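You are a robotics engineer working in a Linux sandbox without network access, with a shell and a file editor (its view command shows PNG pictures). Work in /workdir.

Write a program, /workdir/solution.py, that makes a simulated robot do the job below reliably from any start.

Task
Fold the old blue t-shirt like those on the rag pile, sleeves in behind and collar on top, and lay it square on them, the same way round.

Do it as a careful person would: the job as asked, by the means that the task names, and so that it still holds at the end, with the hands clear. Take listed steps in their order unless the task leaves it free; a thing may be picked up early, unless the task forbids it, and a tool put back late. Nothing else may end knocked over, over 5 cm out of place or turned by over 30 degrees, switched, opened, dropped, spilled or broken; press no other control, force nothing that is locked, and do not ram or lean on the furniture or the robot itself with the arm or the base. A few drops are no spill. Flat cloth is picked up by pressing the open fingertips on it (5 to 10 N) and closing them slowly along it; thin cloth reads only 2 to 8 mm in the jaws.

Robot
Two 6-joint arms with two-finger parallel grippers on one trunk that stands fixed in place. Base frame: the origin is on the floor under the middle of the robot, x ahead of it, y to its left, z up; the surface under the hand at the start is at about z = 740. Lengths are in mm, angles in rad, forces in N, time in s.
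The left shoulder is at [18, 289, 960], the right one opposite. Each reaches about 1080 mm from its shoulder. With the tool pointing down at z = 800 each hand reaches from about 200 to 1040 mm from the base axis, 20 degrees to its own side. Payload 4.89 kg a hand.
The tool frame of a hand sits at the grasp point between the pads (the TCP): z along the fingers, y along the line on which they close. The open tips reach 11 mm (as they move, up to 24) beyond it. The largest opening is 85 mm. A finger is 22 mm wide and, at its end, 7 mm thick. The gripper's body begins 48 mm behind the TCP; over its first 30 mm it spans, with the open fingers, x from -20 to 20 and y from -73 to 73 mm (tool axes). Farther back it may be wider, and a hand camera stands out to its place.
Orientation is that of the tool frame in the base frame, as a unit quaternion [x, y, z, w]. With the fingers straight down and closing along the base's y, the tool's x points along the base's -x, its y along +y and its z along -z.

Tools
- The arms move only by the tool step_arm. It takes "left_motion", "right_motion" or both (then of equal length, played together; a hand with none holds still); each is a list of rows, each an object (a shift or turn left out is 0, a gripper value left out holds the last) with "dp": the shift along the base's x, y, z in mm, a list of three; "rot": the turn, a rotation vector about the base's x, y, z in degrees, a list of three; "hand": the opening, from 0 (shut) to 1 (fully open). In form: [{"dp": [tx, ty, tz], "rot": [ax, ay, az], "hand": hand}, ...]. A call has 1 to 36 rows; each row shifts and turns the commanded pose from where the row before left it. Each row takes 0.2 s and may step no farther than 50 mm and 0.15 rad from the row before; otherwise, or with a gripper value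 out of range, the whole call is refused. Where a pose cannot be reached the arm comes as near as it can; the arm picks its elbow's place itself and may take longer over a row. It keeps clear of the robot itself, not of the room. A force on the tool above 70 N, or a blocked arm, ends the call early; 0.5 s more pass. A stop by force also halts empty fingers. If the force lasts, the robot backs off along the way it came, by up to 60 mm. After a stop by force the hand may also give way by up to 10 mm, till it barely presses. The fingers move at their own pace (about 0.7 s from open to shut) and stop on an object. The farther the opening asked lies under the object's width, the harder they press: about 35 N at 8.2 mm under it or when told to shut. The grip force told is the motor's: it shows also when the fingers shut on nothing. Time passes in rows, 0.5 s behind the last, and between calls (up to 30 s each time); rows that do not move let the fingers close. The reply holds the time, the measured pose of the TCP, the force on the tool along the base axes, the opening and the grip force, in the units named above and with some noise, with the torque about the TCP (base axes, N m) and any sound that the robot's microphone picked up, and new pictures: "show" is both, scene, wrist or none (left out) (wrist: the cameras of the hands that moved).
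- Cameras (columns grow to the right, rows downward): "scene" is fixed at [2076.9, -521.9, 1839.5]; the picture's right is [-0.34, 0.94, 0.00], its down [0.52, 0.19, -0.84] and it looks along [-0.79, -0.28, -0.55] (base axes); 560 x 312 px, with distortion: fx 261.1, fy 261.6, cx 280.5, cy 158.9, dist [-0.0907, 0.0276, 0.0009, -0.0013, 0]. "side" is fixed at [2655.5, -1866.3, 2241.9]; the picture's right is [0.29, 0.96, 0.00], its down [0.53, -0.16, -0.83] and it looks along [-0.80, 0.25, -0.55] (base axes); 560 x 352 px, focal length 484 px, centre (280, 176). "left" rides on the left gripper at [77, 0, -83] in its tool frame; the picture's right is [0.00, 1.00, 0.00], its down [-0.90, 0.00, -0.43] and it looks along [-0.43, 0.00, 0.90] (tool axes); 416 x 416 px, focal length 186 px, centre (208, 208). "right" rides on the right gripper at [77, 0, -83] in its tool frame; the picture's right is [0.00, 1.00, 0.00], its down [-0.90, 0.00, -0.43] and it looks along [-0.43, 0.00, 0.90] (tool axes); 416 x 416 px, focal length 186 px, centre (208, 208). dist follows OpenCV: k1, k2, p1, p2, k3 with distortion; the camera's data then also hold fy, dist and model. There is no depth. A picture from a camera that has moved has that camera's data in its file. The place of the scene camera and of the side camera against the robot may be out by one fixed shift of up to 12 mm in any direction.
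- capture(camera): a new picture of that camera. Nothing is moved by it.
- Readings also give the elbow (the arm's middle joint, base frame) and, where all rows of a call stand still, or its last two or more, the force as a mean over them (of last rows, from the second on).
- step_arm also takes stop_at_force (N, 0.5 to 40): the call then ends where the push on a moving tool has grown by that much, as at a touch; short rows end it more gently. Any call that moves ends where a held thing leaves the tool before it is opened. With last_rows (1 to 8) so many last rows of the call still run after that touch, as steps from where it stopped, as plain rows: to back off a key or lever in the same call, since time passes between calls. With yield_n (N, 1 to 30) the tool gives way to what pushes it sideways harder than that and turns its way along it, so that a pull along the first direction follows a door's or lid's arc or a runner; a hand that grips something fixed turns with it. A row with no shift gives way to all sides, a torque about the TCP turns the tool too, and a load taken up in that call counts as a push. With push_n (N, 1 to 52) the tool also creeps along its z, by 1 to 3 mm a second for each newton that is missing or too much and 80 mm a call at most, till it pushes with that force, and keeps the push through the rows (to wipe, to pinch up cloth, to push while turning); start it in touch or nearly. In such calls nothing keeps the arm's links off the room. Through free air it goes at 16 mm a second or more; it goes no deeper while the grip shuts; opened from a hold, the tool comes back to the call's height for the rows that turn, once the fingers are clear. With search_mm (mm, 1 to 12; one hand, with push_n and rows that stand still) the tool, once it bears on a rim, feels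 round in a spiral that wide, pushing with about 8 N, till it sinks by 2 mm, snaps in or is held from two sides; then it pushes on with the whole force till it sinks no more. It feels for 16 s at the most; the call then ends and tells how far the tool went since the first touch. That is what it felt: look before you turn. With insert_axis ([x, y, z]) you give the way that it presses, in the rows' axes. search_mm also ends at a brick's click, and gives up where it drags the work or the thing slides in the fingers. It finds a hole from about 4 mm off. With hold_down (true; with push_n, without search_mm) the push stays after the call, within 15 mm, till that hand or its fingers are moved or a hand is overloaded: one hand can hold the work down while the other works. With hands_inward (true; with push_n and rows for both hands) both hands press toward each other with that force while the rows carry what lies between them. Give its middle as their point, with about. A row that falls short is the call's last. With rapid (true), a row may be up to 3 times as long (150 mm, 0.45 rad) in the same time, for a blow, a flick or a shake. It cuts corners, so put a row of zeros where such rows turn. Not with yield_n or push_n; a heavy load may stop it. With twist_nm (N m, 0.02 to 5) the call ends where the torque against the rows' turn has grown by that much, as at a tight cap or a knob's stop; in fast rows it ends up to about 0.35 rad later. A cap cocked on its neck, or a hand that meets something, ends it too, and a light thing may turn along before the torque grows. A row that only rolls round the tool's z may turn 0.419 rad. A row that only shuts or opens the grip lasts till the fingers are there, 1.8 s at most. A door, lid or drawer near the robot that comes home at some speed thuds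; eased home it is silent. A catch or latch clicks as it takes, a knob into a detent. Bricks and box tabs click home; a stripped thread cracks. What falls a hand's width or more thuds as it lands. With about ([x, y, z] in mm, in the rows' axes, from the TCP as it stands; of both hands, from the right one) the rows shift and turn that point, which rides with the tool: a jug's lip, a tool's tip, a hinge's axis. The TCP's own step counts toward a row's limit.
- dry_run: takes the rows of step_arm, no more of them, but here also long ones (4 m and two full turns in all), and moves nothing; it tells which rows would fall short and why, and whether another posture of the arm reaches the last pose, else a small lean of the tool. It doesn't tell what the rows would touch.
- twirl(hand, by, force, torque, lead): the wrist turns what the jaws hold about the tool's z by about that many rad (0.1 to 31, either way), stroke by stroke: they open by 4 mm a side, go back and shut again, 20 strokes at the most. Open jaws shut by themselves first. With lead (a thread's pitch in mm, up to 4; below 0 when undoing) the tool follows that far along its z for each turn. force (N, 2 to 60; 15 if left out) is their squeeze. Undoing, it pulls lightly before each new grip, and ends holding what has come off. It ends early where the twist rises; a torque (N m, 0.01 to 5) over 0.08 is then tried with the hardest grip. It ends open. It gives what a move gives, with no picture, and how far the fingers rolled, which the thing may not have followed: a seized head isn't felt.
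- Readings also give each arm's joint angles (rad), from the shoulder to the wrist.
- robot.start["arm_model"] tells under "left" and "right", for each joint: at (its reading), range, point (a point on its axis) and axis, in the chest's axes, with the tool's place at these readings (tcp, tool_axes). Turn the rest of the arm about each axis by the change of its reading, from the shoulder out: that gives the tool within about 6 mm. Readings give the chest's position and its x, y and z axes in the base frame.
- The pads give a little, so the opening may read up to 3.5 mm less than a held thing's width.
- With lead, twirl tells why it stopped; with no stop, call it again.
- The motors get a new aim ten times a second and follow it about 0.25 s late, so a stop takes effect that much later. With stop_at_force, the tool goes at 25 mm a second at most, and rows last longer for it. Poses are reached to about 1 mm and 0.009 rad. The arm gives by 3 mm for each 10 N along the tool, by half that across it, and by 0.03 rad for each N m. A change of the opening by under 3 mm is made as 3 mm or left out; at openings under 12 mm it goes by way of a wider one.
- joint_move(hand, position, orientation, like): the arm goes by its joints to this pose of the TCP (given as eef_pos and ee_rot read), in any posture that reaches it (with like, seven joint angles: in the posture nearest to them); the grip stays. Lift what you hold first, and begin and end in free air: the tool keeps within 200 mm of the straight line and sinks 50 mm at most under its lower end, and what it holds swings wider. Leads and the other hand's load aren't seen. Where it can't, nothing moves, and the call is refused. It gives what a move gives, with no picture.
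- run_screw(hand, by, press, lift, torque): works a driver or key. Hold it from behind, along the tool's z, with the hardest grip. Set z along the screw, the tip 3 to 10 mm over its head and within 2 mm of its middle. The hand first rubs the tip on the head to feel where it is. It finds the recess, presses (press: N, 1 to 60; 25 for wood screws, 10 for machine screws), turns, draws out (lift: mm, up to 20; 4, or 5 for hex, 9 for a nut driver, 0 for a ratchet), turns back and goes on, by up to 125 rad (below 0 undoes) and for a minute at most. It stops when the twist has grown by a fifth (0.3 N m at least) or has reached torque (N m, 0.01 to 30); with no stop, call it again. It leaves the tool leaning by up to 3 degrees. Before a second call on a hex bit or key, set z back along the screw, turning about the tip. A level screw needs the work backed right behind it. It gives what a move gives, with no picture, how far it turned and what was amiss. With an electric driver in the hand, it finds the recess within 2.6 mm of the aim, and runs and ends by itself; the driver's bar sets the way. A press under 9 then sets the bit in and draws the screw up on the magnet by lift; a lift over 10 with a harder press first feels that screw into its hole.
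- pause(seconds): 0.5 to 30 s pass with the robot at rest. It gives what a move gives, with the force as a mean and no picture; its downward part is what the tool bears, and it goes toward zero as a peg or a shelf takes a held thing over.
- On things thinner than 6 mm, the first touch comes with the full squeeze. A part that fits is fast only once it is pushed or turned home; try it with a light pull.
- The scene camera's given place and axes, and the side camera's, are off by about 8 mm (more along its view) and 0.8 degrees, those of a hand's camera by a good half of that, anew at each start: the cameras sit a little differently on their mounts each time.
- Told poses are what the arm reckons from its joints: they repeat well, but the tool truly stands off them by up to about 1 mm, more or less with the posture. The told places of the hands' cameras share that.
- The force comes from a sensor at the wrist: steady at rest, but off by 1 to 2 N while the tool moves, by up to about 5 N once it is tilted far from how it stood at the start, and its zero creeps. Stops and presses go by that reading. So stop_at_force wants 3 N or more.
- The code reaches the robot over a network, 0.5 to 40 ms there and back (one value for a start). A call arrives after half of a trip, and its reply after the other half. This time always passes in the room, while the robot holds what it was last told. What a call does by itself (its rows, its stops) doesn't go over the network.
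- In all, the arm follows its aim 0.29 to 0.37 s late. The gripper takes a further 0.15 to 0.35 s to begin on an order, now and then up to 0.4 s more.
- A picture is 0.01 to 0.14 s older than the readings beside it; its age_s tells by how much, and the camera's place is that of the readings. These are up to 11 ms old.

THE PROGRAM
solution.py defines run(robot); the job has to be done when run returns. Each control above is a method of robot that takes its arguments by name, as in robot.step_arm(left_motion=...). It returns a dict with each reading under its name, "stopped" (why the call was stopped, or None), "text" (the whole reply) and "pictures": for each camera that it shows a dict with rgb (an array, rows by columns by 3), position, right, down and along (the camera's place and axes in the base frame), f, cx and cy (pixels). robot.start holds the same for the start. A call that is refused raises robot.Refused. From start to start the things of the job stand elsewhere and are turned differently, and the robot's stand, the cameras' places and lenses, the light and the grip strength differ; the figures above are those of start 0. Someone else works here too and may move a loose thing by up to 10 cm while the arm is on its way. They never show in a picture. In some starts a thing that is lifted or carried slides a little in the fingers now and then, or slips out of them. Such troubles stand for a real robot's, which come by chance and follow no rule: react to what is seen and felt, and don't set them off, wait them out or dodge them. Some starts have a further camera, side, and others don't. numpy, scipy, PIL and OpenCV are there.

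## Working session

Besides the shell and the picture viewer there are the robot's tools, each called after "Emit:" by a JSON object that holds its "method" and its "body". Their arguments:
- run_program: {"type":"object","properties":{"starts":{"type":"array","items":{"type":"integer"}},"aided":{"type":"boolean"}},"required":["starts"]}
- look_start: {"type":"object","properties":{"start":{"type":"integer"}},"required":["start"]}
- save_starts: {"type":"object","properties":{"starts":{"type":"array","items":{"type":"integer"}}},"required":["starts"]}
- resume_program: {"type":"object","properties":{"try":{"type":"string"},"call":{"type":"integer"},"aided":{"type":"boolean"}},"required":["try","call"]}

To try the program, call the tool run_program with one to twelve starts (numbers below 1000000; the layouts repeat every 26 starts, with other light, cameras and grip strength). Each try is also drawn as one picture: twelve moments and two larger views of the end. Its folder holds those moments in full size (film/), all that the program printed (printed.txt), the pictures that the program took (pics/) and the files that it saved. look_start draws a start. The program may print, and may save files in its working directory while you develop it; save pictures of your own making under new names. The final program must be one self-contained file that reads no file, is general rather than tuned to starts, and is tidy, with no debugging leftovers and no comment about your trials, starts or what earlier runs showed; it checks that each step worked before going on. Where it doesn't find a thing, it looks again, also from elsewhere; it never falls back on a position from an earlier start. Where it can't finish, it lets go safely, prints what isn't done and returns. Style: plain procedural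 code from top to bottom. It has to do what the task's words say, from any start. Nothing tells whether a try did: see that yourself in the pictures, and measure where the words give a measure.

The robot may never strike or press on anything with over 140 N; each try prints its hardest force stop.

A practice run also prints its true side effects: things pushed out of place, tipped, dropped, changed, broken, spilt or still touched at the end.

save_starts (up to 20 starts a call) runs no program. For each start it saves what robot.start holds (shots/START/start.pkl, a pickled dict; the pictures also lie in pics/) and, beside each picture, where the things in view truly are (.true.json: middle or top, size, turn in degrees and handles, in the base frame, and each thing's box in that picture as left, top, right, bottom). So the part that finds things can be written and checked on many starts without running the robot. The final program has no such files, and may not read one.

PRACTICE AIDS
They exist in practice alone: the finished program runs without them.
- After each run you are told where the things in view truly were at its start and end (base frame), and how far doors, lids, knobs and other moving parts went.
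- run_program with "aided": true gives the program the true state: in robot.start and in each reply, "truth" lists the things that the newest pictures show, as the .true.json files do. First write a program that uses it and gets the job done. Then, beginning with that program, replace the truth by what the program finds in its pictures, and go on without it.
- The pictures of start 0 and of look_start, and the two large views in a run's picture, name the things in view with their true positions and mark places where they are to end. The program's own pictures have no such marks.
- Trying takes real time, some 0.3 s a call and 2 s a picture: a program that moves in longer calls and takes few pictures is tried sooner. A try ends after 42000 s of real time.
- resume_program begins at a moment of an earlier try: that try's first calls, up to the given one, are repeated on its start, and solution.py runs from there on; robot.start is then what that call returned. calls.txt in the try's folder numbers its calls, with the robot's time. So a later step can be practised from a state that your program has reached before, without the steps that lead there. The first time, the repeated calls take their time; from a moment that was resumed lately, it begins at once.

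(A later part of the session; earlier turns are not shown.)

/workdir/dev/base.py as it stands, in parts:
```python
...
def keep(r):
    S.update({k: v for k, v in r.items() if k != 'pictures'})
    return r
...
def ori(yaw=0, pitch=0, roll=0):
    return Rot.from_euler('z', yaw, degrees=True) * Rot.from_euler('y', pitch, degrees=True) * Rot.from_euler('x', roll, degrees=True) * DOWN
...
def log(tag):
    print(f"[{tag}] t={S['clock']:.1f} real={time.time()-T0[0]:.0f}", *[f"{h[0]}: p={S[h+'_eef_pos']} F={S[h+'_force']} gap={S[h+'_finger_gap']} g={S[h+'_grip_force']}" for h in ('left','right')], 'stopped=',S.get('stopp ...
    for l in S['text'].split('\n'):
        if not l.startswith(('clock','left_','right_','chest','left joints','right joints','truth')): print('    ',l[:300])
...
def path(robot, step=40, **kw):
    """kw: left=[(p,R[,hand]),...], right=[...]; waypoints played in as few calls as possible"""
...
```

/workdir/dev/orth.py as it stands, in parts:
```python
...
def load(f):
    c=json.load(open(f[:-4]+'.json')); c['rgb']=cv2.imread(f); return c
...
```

View /workdir/dev/m2.png

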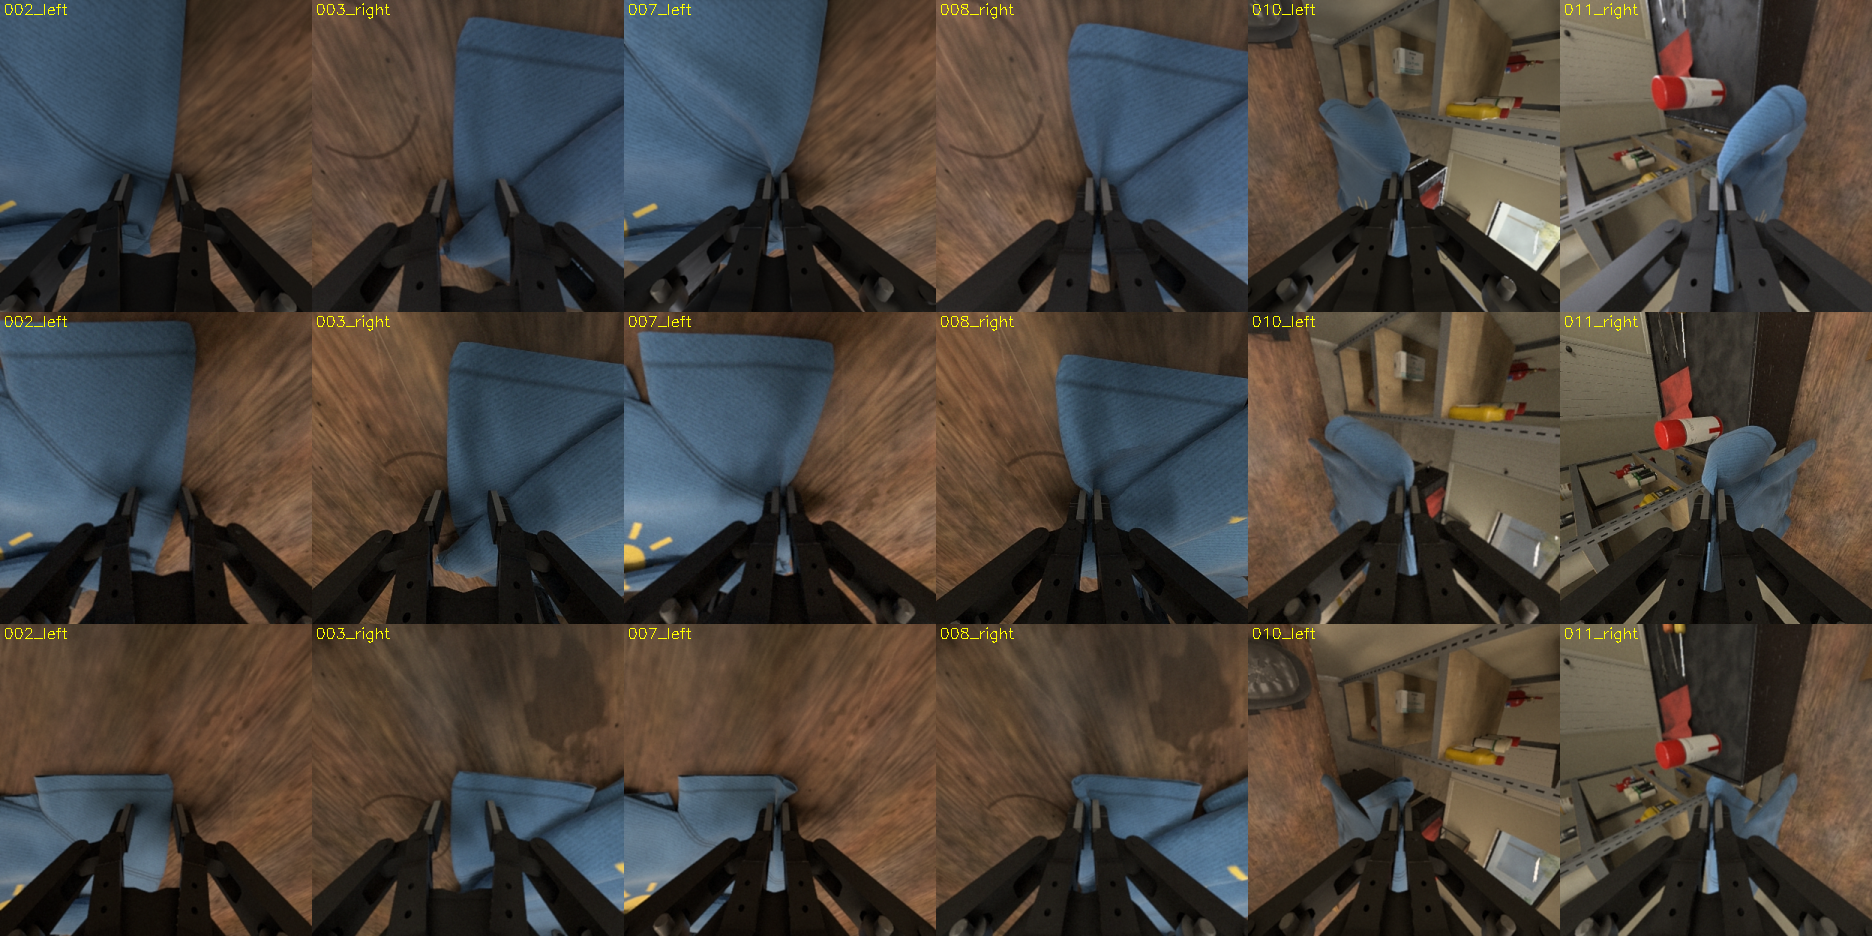

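View /workdir/dev/m.png

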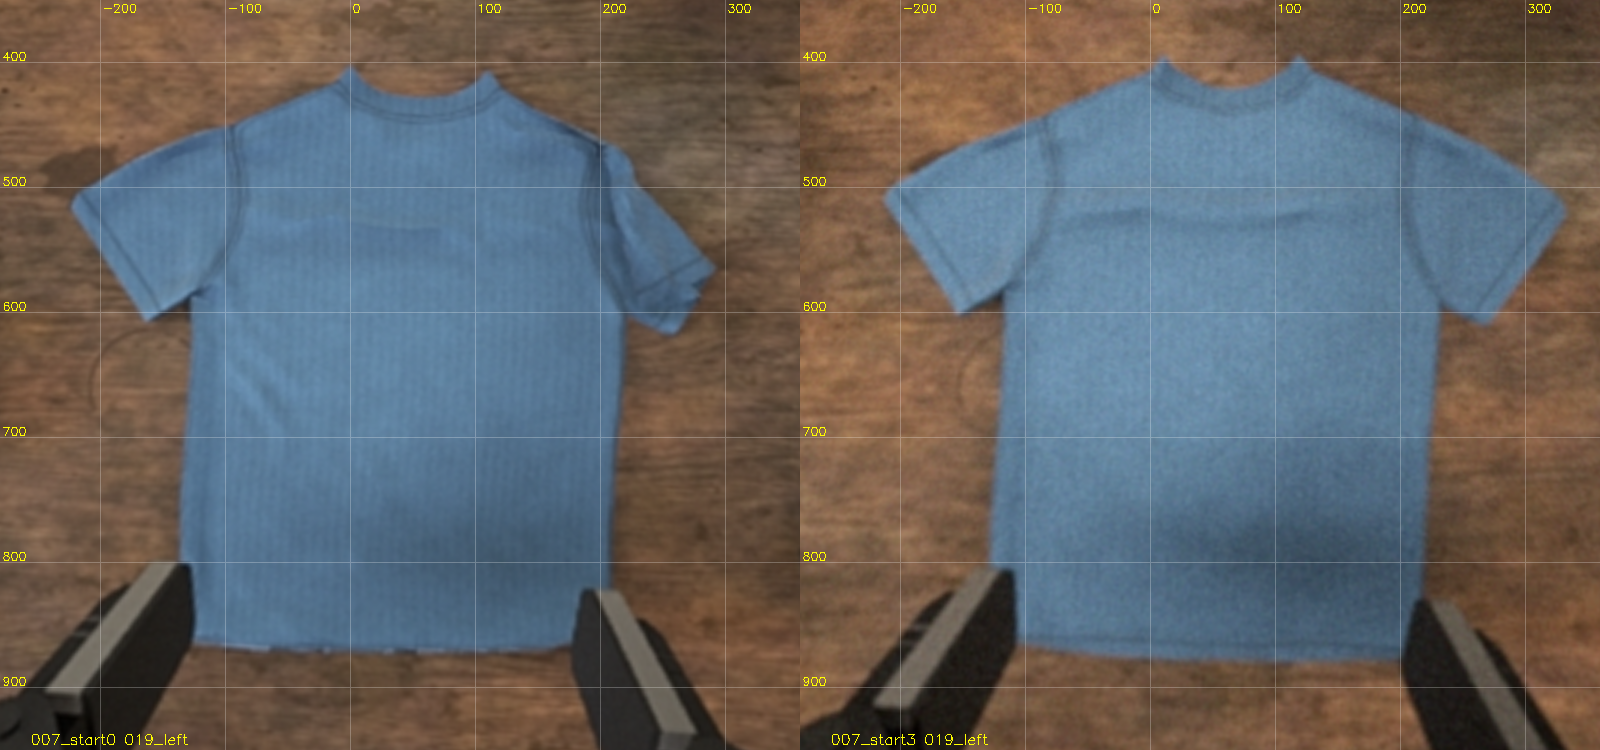

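```bash
cd /workdir; cat dev/base.py > solution.py; cat >> solution.py <<'E'
import os
def run(robot):
    keep(robot.start)
    print(os.getcwd(), os.listdir('.'))
    def shot(name,r):
        pickle.dump({k:v for k,v in r.items()},open(name+'.pkl','wb'))
    shot('s0',robot.start)
    r=path(robot,step=48,left=[([500,230,1170],ori(0),1)],right=[([500,-300,1170],ori(0),1)],show='wrist');log('a');shot('s1',r)
    r=path(robot,step=48,left=[([680,200,1130],ori(-80),1)],right=[([680,-280,1130],ori(80),1)],show='wrist');log('b');shot('s2',r)
    r=path(robot,step=48,left=[([580,250,980],ori(-50),1)],right=[([580,-180,980],ori(60),1)],show='wrist');log('c');shot('s3',r)
E
```

```text
(no output)
```

Emit:
{"method": "run_program", "body": {"starts": [1,2,5,6,7,8,9,11,15,18,20,24], "aided": true}}

```text
start 1: the program ran to its end; ended at 6 s after 3 calls; force stops 0; side effects: none; picture: runs/008_start1/film.png
truly, at the start (base frame, mm): blue t-shirt middle [675.0, 16.0, 753.0], its own corners (two of the hem, then the upper outer ends) [[580.0, 119.0, 742.0], [649.0, -39.0, 741.0], [838.0, -65.0, 741.0], [622.0, 239.0, 742.0]], the middle of its top edge [793.0, 116.0, 758.0], 44% lying open; folded white t-shirt middle [614.0, -366.0, 792.0], turned -108.0 degrees; folded green t-shirt middle [614.0, -377.0, 771.0], turned -107.0 degrees; folded grey t-shirt middle [621.0, -371.0, 750.0], turned -109.0 degrees
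truly, at the end (base frame, mm): blue t-shirt middle [675.0, 16.0, 753.0], its own corners (two of the hem, then the upper outer ends) [[580.0, 119.0, 742.0], [649.0, -39.0, 741.0], [838.0, -65.0, 741.0], [622.0, 239.0, 742.0]], the middle of its top edge [793.0, 116.0, 758.0], 44% lying open; folded white t-shirt middle [614.0, -366.0, 792.0], turned -108.0 degrees; folded green t-shirt middle [614.0, -377.0, 771.0], turned -107.0 degrees; folded grey t-shirt middle [621.0, -371.0, 750.0], turned -109.0 degrees; cardboard sign middle [916.0, -385.0, 772.0], turned -90.0 degrees
/workdir/runs/008_start1 ['.link', 'solution.py', 'printed.txt', 'pics']
[a] t=1.7 real=3 l: p=[500.0, 229.7, 1170.2] F=[0.1, -0.2, -0.7] gap=85.2 g=0.0 r: p=[500.6, -300.0, 1170.1] F=[0.2, 0.0, -0.2] gap=85.2 g=0.1 stopped= None
[b] t=4.3 real=8 l: p=[679.5, 199.7, 1130.2] F=[-0.6, 0.2, 0.2] gap=85.2 g=0.1 r: p=[678.8, -279.9, 1131.3] F=[-0.9, 0.3, -0.3] gap=85.2 g=0.0 stopped= None
[c] t=5.9 real=12 l: p=[580.4, 250.0, 979.9] F=[-0.2, -0.5, -0.5] gap=85.2 g=0.1 r: p=[580.2, -179.8, 979.0] F=[0.2, -0.3, 0.3] gap=85.2 g=0.0 stopped= None

start 2: the program ran to its end; ended at 6 s after 3 calls; force stops 0; side effects: none; picture: runs/008_start2/film.png
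truly, at the start (base frame, mm): blue t-shirt middle [493.0, 92.0, 753.0], its own corners (two of the hem, then the upper outer ends) [[387.0, 183.0, 742.0], [475.0, 35.0, 741.0], [665.0, 32.0, 741.0], [414.0, 307.0, 742.0]], the middle of its top edge [598.0, 205.0, 758.0], 44% lying open; folded white t-shirt middle [455.0, -304.0, 792.0], turned -83.0 degrees; folded green t-shirt middle [461.0, -305.0, 771.0], turned -81.0 degrees; folded grey t-shirt middle [466.0, -299.0, 750.0], turned -84.0 degrees; cardboard sign middle [766.0, -285.0, 772.0], turned -90.0 degrees; knee pad middle [800.0, 605.0, 775.0], turned -82.0 degrees
truly, at the end (base frame, mm): blue t-shirt middle [493.0, 92.0, 753.0], its own corners (two of the hem, then the upper outer ends) [[387.0, 183.0, 742.0], [475.0, 35.0, 741.0], [665.0, 32.0, 741.0], [414.0, 307.0, 742.0]], the middle of its top edge [598.0, 205.0, 758.0], 44% lying open; folded white t-shirt middle [455.0, -304.0, 792.0], turned -83.0 degrees; folded green t-shirt middle [461.0, -305.0, 771.0], turned -81.0 degrees; folded grey t-shirt middle [466.0, -299.0, 750.0], turned -84.0 degrees; cardboard sign middle [766.0, -285.0, 772.0], turned -90.0 degrees
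/workdir/runs/008_start2 ['.link', 'solution.py', 'printed.txt', 'pics']
[a] t=1.9 real=5 l: p=[500.1, 229.8, 1169.5] F=[0.2, 0.0, -0.4] gap=85.2 g=0.0 r: p=[500.4, -300.4, 1169.6] F=[-0.2, -0.2, -0.4] gap=85.2 g=0.0 stopped= None
[b] t=4.8 real=10 l: p=[680.5, 199.8, 1130.4] F=[0.0, 0.2, 0.5] gap=85.2 g=0.1 r: p=[680.3, -279.7, 1129.9] F=[-1.0, -0.5, 0.4] gap=85.2 g=0.3 stopped= None
[c] t=6.4 real=12 l: p=[579.5, 250.1, 979.5] F=[-0.2, -0.1, 0.5] gap=85.2 g=0.2 r: p=[579.0, -180.0, 980.0] F=[-0.9, 0.0, 0.1] gap=85.2 g=0.0 stopped= None

start 5: the program ran to its end; ended at 6 s after 3 calls; force stops 0; side effects: none; picture: runs/008_start5/film.png
truly, at the start (base frame, mm): blue t-shirt middle [541.0, -32.0, 753.0], its own corners (two of the hem, then the upper outer ends) [[465.0, 86.0, 742.0], [506.0, -82.0, 741.0], [687.0, -139.0, 741.0], [527.0, 197.0, 742.0]], the middle of its top edge [674.0, 46.0, 758.0], 44% lying open; folded white t-shirt middle [538.0, -470.0, 792.0], turned -64.0 degrees; folded green t-shirt middle [544.0, -476.0, 771.0], turned -63.0 degrees; folded grey t-shirt middle [547.0, -468.0, 750.0], turned -66.0 degrees; cardboard sign middle [816.0, -435.0, 772.0], turned -90.0 degrees
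truly, at the end (base frame, mm): blue t-shirt middle [541.0, -32.0, 753.0], its own corners (two of the hem, then the upper outer ends) [[465.0, 86.0, 742.0], [506.0, -82.0, 741.0], [687.0, -139.0, 741.0], [527.0, 197.0, 742.0]], the middle of its top edge [674.0, 46.0, 758.0], 44% lying open; folded white t-shirt middle [538.0, -470.0, 792.0], turned -64.0 degrees; folded green t-shirt middle [544.0, -476.0, 771.0], turned -63.0 degrees; folded grey t-shirt middle [547.0, -468.0, 750.0], turned -66.0 degrees; knee pad middle [850.0, 455.0, 775.0], turned -82.0 degrees; cardboard sign middle [816.0, -435.0, 772.0], turned -90.0 degrees
/workdir/runs/008_start5 ['.link', 'solution.py', 'printed.txt', 'pics']
[a] t=1.6 real=4 l: p=[500.3, 230.2, 1170.3] F=[-0.3, 0.5, -0.1] gap=85.1 g=0.0 r: p=[499.8, -300.3, 1169.9] F=[0.7, 0.4, -0.3] gap=85.1 g=0.2 stopped= None
[b] t=4.4 real=8 l: p=[680.8, 200.3, 1129.8] F=[-0.2, 0.0, -0.1] gap=85.1 g=0.1 r: p=[679.9, -280.2, 1129.9] F=[0.3, -0.2, 0.0] gap=85.1 g=0.2 stopped= None
[c] t=6.1 real=12 l: p=[579.2, 249.3, 980.0] F=[-0.3, 0.2, 0.4] gap=85.1 g=0.0 r: p=[579.7, -180.4, 979.9] F=[0.5, 0.3, 0.4] gap=85.1 g=0.0 stopped= None

start 6: the program ran to its end; ended at 6 s after 3 calls; force stops 0; side effects: none; picture: runs/008_start6/film.png
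truly, at the start (base frame, mm): blue t-shirt middle [577.0, -84.0, 753.0], its own corners (two of the hem, then the upper outer ends) [[488.0, 25.0, 742.0], [549.0, -137.0, 741.0], [735.0, -174.0, 741.0], [538.0, 142.0, 742.0]], the middle of its top edge [701.0, 9.0, 758.0], 44% lying open; folded white t-shirt middle [649.0, -359.0, 792.0], turned -96.0 degrees; folded green t-shirt middle [650.0, -370.0, 771.0], turned -95.0 degrees; folded grey t-shirt middle [656.0, -367.0, 750.0], turned -98.0 degrees; cardboard sign middle [866.0, -435.0, 772.0], turned -90.0 degrees
truly, at the end (base frame, mm): blue t-shirt middle [577.0, -84.0, 753.0], its own corners (two of the hem, then the upper outer ends) [[488.0, 25.0, 742.0], [549.0, -137.0, 741.0], [735.0, -174.0, 741.0], [538.0, 142.0, 742.0]], the middle of its top edge [701.0, 9.0, 758.0], 44% lying open; folded white t-shirt middle [649.0, -359.0, 792.0], turned -96.0 degrees; folded green t-shirt middle [650.0, -370.0, 771.0], turned -95.0 degrees; folded grey t-shirt middle [656.0, -367.0, 750.0], turned -98.0 degrees; knee pad middle [900.0, 455.0, 775.0], turned -82.0 degrees; cardboard sign middle [866.0, -435.0, 772.0], turned -90.0 degrees
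/workdir/runs/008_start6 ['.link', 'solution.py', 'printed.txt', 'pics']
[a] t=1.7 real=4 l: p=[500.4, 229.6, 1169.7] F=[0.3, -0.6, -0.6] gap=85.1 g=0.2 r: p=[500.5, -300.0, 1169.2] F=[-0.3, 0.4, -0.4] gap=85.1 g=0.1 stopped= None
[b] t=4.3 real=7 l: p=[679.7, 199.9, 1129.7] F=[-0.5, 0.1, 0.6] gap=85.1 g=0.1 r: p=[679.2, -280.5, 1130.1] F=[-0.4, 0.3, -0.1] gap=85.1 g=0.0 stopped= None
[c] t=5.9 real=9 l: p=[579.8, 249.7, 980.6] F=[0.1, -0.9, 0.8] gap=85.1 g=0.1 r: p=[579.7, -179.6, 980.6] F=[-0.3, -0.5, -0.4] gap=85.1 g=0.1 stopped= None

start 7: the program ran to its end; ended at 6 s after 3 calls; force stops 0; side effects: none; picture: runs/008_start7/film.png
truly, at the start (base frame, mm): blue t-shirt middle [639.0, -31.0, 753.0], its own corners (two of the hem, then the upper outer ends) [[576.0, 94.0, 742.0], [600.0, -77.0, 741.0], [774.0, -153.0, 741.0], [649.0, 198.0, 742.0]], the middle of its top edge [780.0, 33.0, 758.0], 44% lying open; folded white t-shirt middle [636.0, -308.0, 792.0], turned -80.0 degrees; folded green t-shirt middle [642.0, -308.0, 771.0], turned -78.0 degrees; folded grey t-shirt middle [647.0, -301.0, 750.0], turned -81.0 degrees; cardboard sign middle [966.0, -385.0, 772.0], turned -90.0 degrees
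truly, at the end (base frame, mm): blue t-shirt middle [639.0, -31.0, 753.0], its own corners (two of the hem, then the upper outer ends) [[576.0, 94.0, 742.0], [600.0, -77.0, 741.0], [774.0, -153.0, 741.0], [649.0, 198.0, 742.0]], the middle of its top edge [780.0, 33.0, 758.0], 44% lying open; folded white t-shirt middle [636.0, -308.0, 792.0], turned -80.0 degrees; folded green t-shirt middle [642.0, -308.0, 771.0], turned -78.0 degrees; folded grey t-shirt middle [647.0, -301.0, 750.0], turned -81.0 degrees
/workdir/runs/008_start7 ['.link', 'solution.py', 'printed.txt', 'pics']
[a] t=1.5 real=3 l: p=[500.2, 230.2, 1169.8] F=[-0.1, -0.2, -0.5] gap=85.2 g=0.0 r: p=[499.6, -300.7, 1169.5] F=[0.0, 0.0, 0.8] gap=85.2 g=0.0 stopped= None
[b] t=4.5 real=7 l: p=[680.1, 199.7, 1130.4] F=[-0.4, 0.2, 0.0] gap=85.2 g=0.0 r: p=[680.1, -279.8, 1129.3] F=[-0.5, 0.5, -0.1] gap=85.2 g=0.1 stopped= None
[c] t=6.2 real=10 l: p=[580.3, 250.6, 979.1] F=[-0.3, 0.0, 0.2] gap=85.2 g=0.0 r: p=[579.0, -179.4, 979.9] F=[0.0, 0.3, 0.1] gap=85.2 g=0.1 stopped= None

start 8: the program ran to its end; ended at 7 s after 3 calls; force stops 0; side effects: none; picture: runs/008_start8/film.png
truly, at the start (base frame, mm): blue t-shirt middle [581.0, 114.0, 753.0], its own corners (two of the hem, then the upper outer ends) [[569.0, 254.0, 742.0], [528.0, 86.0, 741.0], [661.0, -49.0, 741.0], [676.0, 323.0, 742.0]], the middle of its top edge [736.0, 121.0, 758.0], 44% lying open; folded white t-shirt middle [628.0, -234.0, 792.0], turned -117.0 degrees; folded green t-shirt middle [627.0, -238.0, 771.0], turned -115.0 degrees; folded grey t-shirt middle [634.0, -234.0, 750.0], turned -118.0 degrees; cardboard sign middle [865.0, -285.0, 772.0], turned -90.0 degrees; knee pad middle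 [900.0, 605.0, 775.0], turned -82.0 degrees
truly, at the end (base frame, mm): blue t-shirt middle [581.0, 114.0, 753.0], its own corners (two of the hem, then the upper outer ends) [[569.0, 254.0, 742.0], [528.0, 86.0, 741.0], [661.0, -49.0, 741.0], [676.0, 323.0, 742.0]], the middle of its top edge [736.0, 121.0, 758.0], 44% lying open; folded white t-shirt middle [628.0, -234.0, 792.0], turned -117.0 degrees; folded green t-shirt middle [627.0, -238.0, 771.0], turned -115.0 degrees; folded grey t-shirt middle [634.0, -234.0, 750.0], turned -118.0 degrees; cardboard sign middle [865.0, -285.0, 772.0], turned -90.0 degrees
/workdir/runs/008_start8 ['.link', 'solution.py', 'printed.txt', 'pics']
[a] t=1.9 real=4 l: p=[499.7, 229.9, 1170.2] F=[-0.2, 0.0, -0.5] gap=85.3 g=0.1 r: p=[500.0, -299.9, 1169.5] F=[-0.4, 0.5, 0.6] gap=85.3 g=0.0 stopped= None
[b] t=4.9 real=8 l: p=[680.6, 200.3, 1129.7] F=[-0.2, 0.2, -0.3] gap=85.3 g=0.0 r: p=[679.9, -279.7, 1129.3] F=[-0.3, 0.2, 0.3] gap=85.3 g=0.1 stopped= None
[c] t=6.6 real=12 l: p=[579.3, 249.8, 980.2] F=[0.0, 0.0, 0.0] gap=85.3 g=0.1 r: p=[580.1, -180.0, 980.5] F=[-0.2, 0.0, 0.5] gap=85.3 g=0.0 stopped= None

start 9: the program ran to its end; ended at 6 s after 3 calls; force stops 0; side effects: none; picture: runs/008_start9/film.png
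truly, at the start (base frame, mm): blue t-shirt middle [573.0, -92.0, 753.0], its own corners (two of the hem, then the upper outer ends) [[512.0, 35.0, 742.0], [533.0, -136.0, 741.0], [705.0, -216.0, 741.0], [588.0, 137.0, 742.0]], the middle of its top edge [715.0, -31.0, 758.0], 44% lying open; folded white t-shirt middle [689.0, -432.0, 792.0], turned -65.0 degrees; folded green t-shirt middle [695.0, -437.0, 771.0], turned -64.0 degrees; folded grey t-shirt middle [698.0, -429.0, 750.0], turned -66.0 degrees; cardboard sign middle [916.0, -435.0, 772.0], turned -90.0 degrees; knee pad middle [950.0, 455.0, 775.0], turned -82.0 degrees
truly, at the end (base frame, mm): blue t-shirt middle [573.0, -92.0, 753.0], its own corners (two of the hem, then the upper outer ends) [[512.0, 35.0, 742.0], [533.0, -136.0, 741.0], [705.0, -216.0, 741.0], [588.0, 137.0, 742.0]], the middle of its top edge [715.0, -31.0, 758.0], 44% lying open; folded white t-shirt middle [689.0, -432.0, 792.0], turned -65.0 degrees; folded green t-shirt middle [695.0, -437.0, 771.0], turned -64.0 degrees; folded grey t-shirt middle [698.0, -429.0, 750.0], turned -66.0 degrees
/workdir/runs/008_start9 ['.link', 'solution.py', 'printed.txt', 'pics']
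[a] t=1.9 real=4 l: p=[499.4, 229.7, 1170.5] F=[-0.2, 0.0, -0.4] gap=85.2 g=0.1 r: p=[499.4, -300.4, 1169.7] F=[0.4, 0.1, -0.7] gap=85.2 g=0.1 stopped= None
[b] t=4.7 real=8 l: p=[681.2, 200.2, 1129.8] F=[-0.3, -0.1, -0.3] gap=85.2 g=0.0 r: p=[681.5, -280.0, 1129.0] F=[-0.1, -0.1, -0.5] gap=85.2 g=0.0 stopped= None
[c] t=6.4 real=12 l: p=[579.8, 250.2, 980.0] F=[0.4, 0.4, 0.2] gap=85.2 g=0.2 r: p=[579.1, -179.8, 980.8] F=[0.0, -0.4, 0.1] gap=85.2 g=0.1 stopped= None

start 11: the program ran to its end; ended at 6 s after 3 calls; force stops 0; side effects: none; picture: runs/008_start11/film.png
truly, at the start (base frame, mm): blue t-shirt middle [654.0, -103.0, 753.0], its own corners (two of the hem, then the upper outer ends) [[608.0, 30.0, 742.0], [609.0, -143.0, 741.0], [772.0, -241.0, 741.0], [694.0, 123.0, 742.0]], the middle of its top edge [802.0, -57.0, 758.0], 44% lying open; folded white t-shirt middle [651.0, -440.0, 792.0], turned -71.0 degrees; folded green t-shirt middle [657.0, -443.0, 771.0], turned -70.0 degrees; folded grey t-shirt middle [660.0, -433.0, 750.0], turned -73.0 degrees; cardboard sign middle [916.0, -435.0, 772.0], turned -90.0 degrees
truly, at the end (base frame, mm): blue t-shirt middle [654.0, -103.0, 753.0], its own corners (two of the hem, then the upper outer ends) [[608.0, 30.0, 742.0], [609.0, -143.0, 741.0], [772.0, -241.0, 741.0], [694.0, 123.0, 742.0]], the middle of its top edge [802.0, -57.0, 758.0], 44% lying open; folded white t-shirt middle [651.0, -440.0, 792.0], turned -71.0 degrees; folded green t-shirt middle [657.0, -443.0, 771.0], turned -70.0 degrees; folded grey t-shirt middle [660.0, -433.0, 750.0], turned -73.0 degrees
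/workdir/runs/008_start11 ['.link', 'solution.py', 'printed.txt', 'pics']
[a] t=1.9 real=4 l: p=[500.0, 230.1, 1169.9] F=[-0.3, -0.8, 0.9] gap=85.3 g=0.1 r: p=[500.2, -300.2, 1169.2] F=[-0.8, 0.9, -0.1] gap=85.3 g=0.1 stopped= None
[b] t=4.6 real=9 l: p=[680.4, 200.2, 1130.2] F=[-0.9, -0.2, 0.5] gap=85.3 g=0.1 r: p=[680.2, -280.2, 1131.3] F=[-0.5, 0.2, -0.4] gap=85.3 g=0.0 stopped= None
[c] t=6.3 real=13 l: p=[579.8, 250.3, 979.7] F=[-0.2, 0.4, 0.1] gap=85.3 g=0.0 r: p=[580.2, -179.6, 979.4] F=[-0.6, 0.0, 0.3] gap=85.3 g=0.1 stopped= None

start 15: the program ran to its end; ended at 8 s after 3 calls; force stops 0; side effects: none; picture: runs/008_start15/film.png
truly, at the start (base frame, mm): blue t-shirt middle [531.0, -31.0, 753.0], its own corners (two of the hem, then the upper outer ends) [[491.0, 104.0, 742.0], [484.0, -69.0, 741.0], [642.0, -175.0, 741.0], [582.0, 193.0, 742.0]], the middle of its top edge [681.0, 7.0, 758.0], 44% lying open; folded white t-shirt middle [603.0, -465.0, 792.0], turned -95.0 degrees; folded green t-shirt middle [605.0, -475.0, 771.0], turned -94.0 degrees; folded grey t-shirt middle [611.0, -471.0, 750.0], turned -96.0 degrees; cardboard sign middle [865.0, -435.0, 772.0], turned -90.0 degrees; knee pad middle [900.0, 455.0, 775.0], turned -82.0 degrees
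truly, at the end (base frame, mm): blue t-shirt middle [531.0, -31.0, 753.0], its own corners (two of the hem, then the upper outer ends) [[491.0, 104.0, 742.0], [484.0, -69.0, 741.0], [642.0, -175.0, 741.0], [582.0, 193.0, 742.0]], the middle of its top edge [681.0, 7.0, 758.0], 44% lying open; folded white t-shirt middle [603.0, -465.0, 792.0], turned -95.0 degrees; folded green t-shirt middle [605.0, -475.0, 771.0], turned -94.0 degrees; folded grey t-shirt middle [611.0, -471.0, 750.0], turned -96.0 degrees; knee pad middle [900.0, 455.0, 775.0], turned -82.0 degrees; cardboard sign middle [865.0, -435.0, 772.0], turned -90.0 degrees
/workdir/runs/008_start15 ['.link', 'solution.py', 'printed.txt', 'pics']
[a] t=2.5 real=4 l: p=[501.1, 230.1, 1169.6] F=[-0.2, 0.3, 0.4] gap=85.3 g=0.1 r: p=[501.1, -300.2, 1169.7] F=[-0.5, 0.5, 0.4] gap=85.3 g=0.1 stopped= None
[b] t=6.0 real=10 l: p=[678.7, 200.3, 1130.1] F=[0.1, -0.1, 0.2] gap=85.3 g=0.0 r: p=[678.9, -280.1, 1130.2] F=[-0.2, 0.4, 0.2] gap=85.3 g=0.0 stopped= None
[c] t=7.8 real=14 l: p=[579.6, 250.0, 980.6] F=[0.3, 0.0, 0.7] gap=85.3 g=0.1 r: p=[580.1, -180.2, 980.6] F=[-0.3, -0.1, 0.1] gap=85.3 g=0.0 stopped= None

start 18: the program ran to its end; ended at 8 s after 3 calls; force stops 0; side effects: none; picture: runs/008_start18/film.png
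truly, at the start (base frame, mm): blue t-shirt middle [689.0, 72.0, 753.0], its own corners (two of the hem, then the upper outer ends) [[584.0, 165.0, 742.0], [670.0, 15.0, 741.0], [860.0, 8.0, 741.0], [615.0, 289.0, 742.0]], the middle of its top edge [797.0, 183.0, 758.0], 44% lying open; folded white t-shirt middle [684.0, -291.0, 792.0], turned -74.0 degrees; folded green t-shirt middle [691.0, -292.0, 771.0], turned -73.0 degrees; folded grey t-shirt middle [695.0, -283.0, 750.0], turned -75.0 degrees
truly, at the end (base frame, mm): blue t-shirt middle [689.0, 72.0, 753.0], its own corners (two of the hem, then the upper outer ends) [[584.0, 165.0, 742.0], [670.0, 15.0, 741.0], [860.0, 8.0, 741.0], [615.0, 289.0, 742.0]], the middle of its top edge [797.0, 183.0, 758.0], 44% lying open; folded white t-shirt middle [684.0, -291.0, 792.0], turned -74.0 degrees; folded green t-shirt middle [691.0, -292.0, 771.0], turned -73.0 degrees; folded grey t-shirt middle [695.0, -283.0, 750.0], turned -75.0 degrees
/workdir/runs/008_start18 ['.link', 'solution.py', 'printed.txt', 'pics']
[a] t=1.7 real=4 l: p=[500.5, 230.1, 1169.3] F=[0.4, 0.6, -0.8] gap=85.2 g=0.1 r: p=[499.9, -299.9, 1170.2] F=[-0.2, 0.3, 0.0] gap=85.2 g=0.2 stopped= None
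[b] t=5.2 real=8 l: p=[679.3, 200.2, 1130.5] F=[0.1, 0.3, -0.8] gap=85.2 g=0.0 r: p=[679.0, -280.2, 1131.0] F=[0.1, 0.0, -0.2] gap=85.2 g=0.0 stopped= None
[c] t=7.6 real=11 l: p=[579.6, 249.7, 980.0] F=[0.1, -0.1, 0.2] gap=85.2 g=0.1 r: p=[581.2, -180.5, 979.3] F=[-0.2, -0.1, -0.2] gap=85.2 g=0.0 stopped= None

start 20: the program ran to its end; ended at 6 s after 3 calls; force stops 0; side effects: none; picture: runs/008_start20/film.png
truly, at the start (base frame, mm): blue t-shirt middle [652.0, -83.0, 753.0], its own corners (two of the hem, then the upper outer ends) [[575.0, 34.0, 742.0], [618.0, -133.0, 741.0], [800.0, -189.0, 741.0], [636.0, 146.0, 742.0]], the middle of its top edge [785.0, -3.0, 758.0], 44% lying open; folded white t-shirt middle [620.0, -331.0, 792.0], turned -95.0 degrees; folded green t-shirt middle [621.0, -340.0, 771.0], turned -93.0 degrees; folded grey t-shirt middle [627.0, -336.0, 750.0], turned -96.0 degrees
truly, at the end (base frame, mm): blue t-shirt middle [652.0, -83.0, 753.0], its own corners (two of the hem, then the upper outer ends) [[575.0, 34.0, 742.0], [618.0, -133.0, 741.0], [800.0, -189.0, 741.0], [636.0, 146.0, 742.0]], the middle of its top edge [785.0, -3.0, 758.0], 44% lying open; folded white t-shirt middle [620.0, -331.0, 792.0], turned -95.0 degrees; folded green t-shirt middle [621.0, -340.0, 771.0], turned -93.0 degrees; folded grey t-shirt middle [627.0, -336.0, 750.0], turned -96.0 degrees
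/workdir/runs/008_start20 ['.link', 'solution.py', 'printed.txt', 'pics']
[a] t=1.4 real=3 l: p=[499.6, 230.0, 1170.0] F=[-0.4, 0.3, 0.5] gap=85.3 g=0.1 r: p=[499.8, -300.9, 1169.6] F=[0.4, 0.3, 0.0] gap=85.3 g=0.0 stopped= None
[b] t=4.2 real=7 l: p=[679.9, 199.8, 1129.7] F=[-0.5, 0.2, -0.3] gap=85.3 g=0.1 r: p=[680.4, -279.3, 1129.9] F=[-0.6, -0.3, 0.7] gap=85.3 g=0.1 stopped= None
[c] t=5.8 real=10 l: p=[579.7, 249.9, 979.9] F=[0.3, 0.2, 0.7] gap=85.3 g=0.1 r: p=[579.1, -179.7, 980.2] F=[-0.5, 0.0, 0.3] gap=85.3 g=0.0 stopped= None

start 24: the program ran to its end; ended at 6 s after 3 calls; force stops 0; side effects: none; picture: runs/008_start24/film.png
truly, at the start (base frame, mm): blue t-shirt middle [532.0, -103.0, 753.0], its own corners (two of the hem, then the upper outer ends) [[506.0, 35.0, 742.0], [481.0, -136.0, 741.0], [627.0, -258.0, 741.0], [606.0, 114.0, 742.0]], the middle of its top edge [685.0, -82.0, 758.0], 44% lying open; folded white t-shirt middle [490.0, -416.0, 792.0], turned -98.0 degrees; cardboard sign middle [815.0, -435.0, 772.0], turned -90.0 degrees; folded green t-shirt middle [491.0, -428.0, 771.0], turned -97.0 degrees; folded grey t-shirt middle [498.0, -425.0, 750.0], turned -99.0 degrees
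truly, at the end (base frame, mm): blue t-shirt middle [532.0, -103.0, 753.0], its own corners (two of the hem, then the upper outer ends) [[506.0, 35.0, 742.0], [481.0, -136.0, 741.0], [627.0, -258.0, 741.0], [606.0, 114.0, 742.0]], the middle of its top edge [685.0, -82.0, 758.0], 44% lying open; folded white t-shirt middle [490.0, -416.0, 792.0], turned -98.0 degrees; folded green t-shirt middle [491.0, -428.0, 771.0], turned -97.0 degrees; folded grey t-shirt middle [498.0, -425.0, 750.0], turned -99.0 degrees; knee pad middle [850.0, 455.0, 775.0], turned -82.0 degrees; cardboard sign middle [815.0, -435.0, 772.0], turned -90.0 degrees
/workdir/runs/008_start24 ['.link', 'solution.py', 'printed.txt', 'pics']
[a] t=1.9 real=4 l: p=[499.6, 229.5, 1169.5] F=[-0.1, -0.4, 0.0] gap=85.1 g=0.1 r: p=[499.3, -300.3, 1170.1] F=[0.7, 0.2, -1.2] gap=85.1 g=0.0 stopped= None
[b] t=4.6 real=9 l: p=[679.7, 199.6, 1129.8] F=[-0.4, 0.1, 0.0] gap=85.1 g=0.0 r: p=[680.8, -280.7, 1130.1] F=[0.5, -0.6, -0.3] gap=85.1 g=0.1 stopped= None
[c] t=6.4 real=13 l: p=[579.9, 250.7, 979.4] F=[0.0, 0.1, 0.3] gap=85.1 g=0.1 r: p=[579.8, -179.4, 980.0] F=[0.8, -0.2, -0.3] gap=85.1 g=0.0 stopped= None
```

```bash
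cd /workdir; cat > dev/see.py <<'E'
import numpy as np
import cv2
from scipy import ndimage
from scipy.optimize import least_squares
from scipy.spatial.transform import Rotation as Rot

HANDS = ("left", "right")
X0, Y0, RES, NX, NY = 150.0, -850.0, 2.0, 550, 850   # the map of the bench: rows along x, columns along y
FINGER_ROW = 226                                     # below this row a hand's own fingers are in its picture
state = {"bench": 740.0, "mount": {h: np.zeros(6) for h in HANDS}}


def camera(pic, mount=None):
    m = state["mount"][pic["hand"]] if mount is None else mount
    axes = np.array([pic["right"], pic["down"], pic["along"]], float).T
    return np.array(pic["position"], float) + axes @ m[:3], axes @ Rot.from_rotvec(m[3:] / 400).as_matrix()


def to_pixel(pic, pts):
    p, axes = camera(pic)
    c = (pts - p) @ axes
    depth = np.where(c[..., 2] > 10, c[..., 2], 1e-3)
    return np.stack([pic["f"] * c[..., 0] / depth + pic["cx"], pic["f"] * c[..., 1] / depth + pic["cy"]], -1)


def to_plane(pic, uv, z, mount=None):
    p, axes = camera(pic, mount)
    ray = np.c_[(uv[:, 0] - pic["cx"]) / pic["f"], (uv[:, 1] - pic["cy"]) / pic["f"], np.ones(len(uv))] @ axes.T
    return p[:2] + ray[:, :2] * ((z - p[2]) / ray[:, 2])[:, None]


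def xy_of(cells):
    return np.asarray(cells, float) * RES + [X0, Y0]


def cell_of(xy):
    return (np.asarray(xy, float) - [X0, Y0]) / RES


def top_view(pic, z):
    x, y = np.meshgrid(X0 + RES * np.arange(NX), Y0 + RES * np.arange(NY), indexing="ij")
    uv = to_pixel(pic, np.stack([x, y, np.full_like(x, z)], -1)).clip(-9, 9999).astype(np.float32)
    seen = (uv[..., 0] > 1) & (uv[..., 0] < pic["rgb"].shape[1] - 2) & (uv[..., 1] > 1) & (uv[..., 1] < FINGER_ROW)
    return cv2.remap(pic["rgb"], uv[..., 0], uv[..., 1], cv2.INTER_LINEAR), seen


def chroma(rgb):
    c = np.log(cv2.GaussianBlur(rgb, (0, 0), 0.7).astype(np.float32) + 6)
    return c[..., 0] - c[..., 2], c.mean(-1)


def grain(rgb):
    g = np.log(rgb.astype(np.float32).mean(-1) + 10)
    return cv2.GaussianBlur(g, (0, 0), 0.8) - cv2.GaussianBlur(g, (0, 0), 4)


def matches(a, b, z, area):
    """Pixels of two pictures that show the same spots of a level surface."""
    (ia, ma), (ib, mb) = a["view"], b["view"]
    half, reach = 16, 13
    ok = ndimage.minimum_filter(ma & area, 2 * half + 3) & ndimage.minimum_filter(mb, 2 * (half + reach) + 3, mode="constant")
    cells = np.argwhere(ok[::14, ::14]) * 14
    pa, pb = [], []
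    for r, c in cells[:: 1 + len(cells) // 90]:
        s = cv2.matchTemplate(ib[r - half - reach:r + half + reach + 1, c - half - reach:c + half + reach + 1],
                              ia[r - half:r + half + 1, c - half:c + half + 1], cv2.TM_CCOEFF_NORMED)
        i, j = np.unravel_index(s.argmax(), s.shape)
        if s[i, j] > 0.55 and 0 < i < 2 * reach and 0 < j < 2 * reach:
            di = 0.5 * (s[i - 1, j] - s[i + 1, j]) / (s[i - 1, j] - 2 * s[i, j] + s[i + 1, j] - 1e-9)
            dj = 0.5 * (s[i, j - 1] - s[i, j + 1]) / (s[i, j - 1] - 2 * s[i, j] + s[i, j + 1] - 1e-9)
            pa.append([*xy_of([r, c]), z])
            pb.append([*xy_of([r + i + di - reach, c + j + dj - reach]), z])
    return (to_pixel(a, np.array(pa)), to_pixel(b, np.array(pb))) if pa else None


def calibrate(pics):
    z = state["bench"]
    for p in pics:
        rgb, seen = top_view(p, z)
        p["view"] = grain(rgb), seen
        p["wood"] = cv2.blur(chroma(rgb)[0], (5, 5)) > 0.3
    pairs = [(a, b, matches(a, b, z, a["wood"])) for i, a in enumerate(pics) for b in pics[:i]]
    pairs = [q for q in pairs if q[2] is not None]

    def misfit(v):
        m = dict(zip(HANDS, v.reshape(2, 6)))
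        return np.concatenate([(to_plane(a, ua, z, m[a["hand"]]) - to_plane(b, ub, z, m[b["hand"]])).ravel()
                               for a, b, (ua, ub) in pairs] + [v / 4])

    fit = least_squares(misfit, np.zeros(12), loss="soft_l1", f_scale=1.0)
    state["mount"] = dict(zip(HANDS, fit.x.reshape(2, 6)))
    return len(fit.fun)//2, np.median(np.abs(misfit(np.zeros(12)))), np.median(np.abs(fit.fun))
E
cat > dev/t1.py <<'E'
import pickle,time,sys
sys.path.insert(0,'dev')
from see import *
np.set_printoptions(precision=1,suppress=True,linewidth=200)
def loadpics(s):
    pics=[]
    for k in range(4):
        r=pickle.load(open(f'runs/008_start{s}/s{k}.pkl','rb'))
        for h in HANDS: pics.append(dict(r['pictures'][h],hand=h))
    return pics
ST=[1,2,5,6,7,8,9,11,15,18,20,24]
if __name__=='__main__':
  ims=[]
  for s in ST:
    pics=loadpics(s); state['mount']={h:np.zeros(6) for h in HANDS}
    t=time.time(); print(s,calibrate(pics),state['mount'],round(time.time()-t,1))
    acc=np.zeros((NX,NY,3));w=np.zeros((NX,NY,1))
    for p in pics[2:6]:
        im,m=top_view(p,742); acc+=im*m[...,None]; w+=m[...,None]
    ims.append(cv2.resize((acc/np.maximum(w,1)).astype('u1'),None,fx=0.6,fy=0.6,interpolation=cv2.INTER_AREA))
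  cv2.imwrite('dev/m.png',np.vstack([np.hstack(ims[i:i+3]) for i in range(0,12,3)])[...,::-1])
E
python3 dev/t1.py
```

```text
1 (910, np.float64(2.8516202649083198), np.float64(0.26724258770954634)) {'left': array([-4.3,  1.1,  4.5, -2.8,  2.2, -1.7]), 'right': array([-0.7, -0.1, -6.6, -3. ,  1.9, -0.9])} 1.5
2 (756, np.float64(2.723593158577728), np.float64(0.3006049888058442)) {'left': array([-3.2, -1.3,  6.3,  2.6,  1.9,  4.4]), 'right': array([-1.2, -2.7, -0.1,  1.1,  2. , -0.8])} 1.2
5 (431, np.float64(2.2580456447322206), np.float64(0.34697825862895115)) {'left': array([ 4. , -4.2, -2.3, -2.2,  5.1, -4.4]), 'right': array([-3.4,  2.2, -2.2, -2.1,  0.4, -3.9])} 1.0
6 (534, np.float64(1.144720730583174), np.float64(0.2899865850095864)) {'left': array([-2.5, -0.3,  1.6, -0.1,  3.3, -0.4]), 'right': array([ 2.6, -2.9,  7. , -3.6,  2.3,  1.8])} 1.0
7 (104, np.float64(1.009689166558843), np.float64(0.2917176628339462)) {'left': array([ 2.6, -2.3, -3.4, -3.5, -2.7,  4.5]), 'right': array([-1.1,  2. , -2.8, -1.7, -0.8, -2.8])} 0.8
8 (665, np.float64(2.389644798272286), np.float64(0.1758239931354808)) {'left': array([0.4, 6. , 4.1, 1.5, 0.2, 1.8]), 'right': array([-3.1, -0.2, -0.9, -2.5, -2.7, -0.1])} 1.1
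9 (493, np.float64(1.6989336079666373), np.float64(0.2402818819466006)) {'left': array([-6.5,  0.9,  0.5, -0.1,  2.7,  0.3]), 'right': array([-2.4, -3.3,  6.1, -1.8,  4.2,  0. ])} 1.1
11 (700, np.float64(4.029932136482643), np.float64(0.49739502467670604)) {'left': array([ 1.5,  0.8, -1.2, -5.4, -2.1,  2.7]), 'right': array([-4.3, -0.7, -8.4, -2.7,  2.4,  1.9])} 1.4
15 (783, np.float64(2.3450997899075503), np.float64(0.17679172399476784)) {'left': array([0.4, 2.2, 1.3, 2.2, 1.3, 5.2]), 'right': array([ 2.8, -1.3,  4.9, -4.7,  1.1, -2.7])} 1.2
18 (684, np.float64(3.2430266728333734), np.float64(0.20564835782603552)) {'left': array([-1.8,  2.9,  0.1, -3.5,  3.1,  2.3]), 'right': array([-1.1,  3.9, -8.5, -1.8,  0.8,  5.2])} 1.1
20 (641, np.float64(4.288591017064633), np.float64(0.3804685395650438)) {'left': array([ 6.9,  1.6,  8.9, -0.9, -0.6,  1.8]), 'right': array([ 1.6, -2.8,  1.3, -0.1, -3.6,  1.2])} 1.3
24 (780, np.float64(2.5166078831669836), np.float64(0.2142548694848756)) {'left': array([  0.7,   2.1, -11.7,   0.4,   0.2,   4.5]), 'right': array([-1.2, -3. ,  8.8,  1.1, -1.8, -2.5])} 1.2
```

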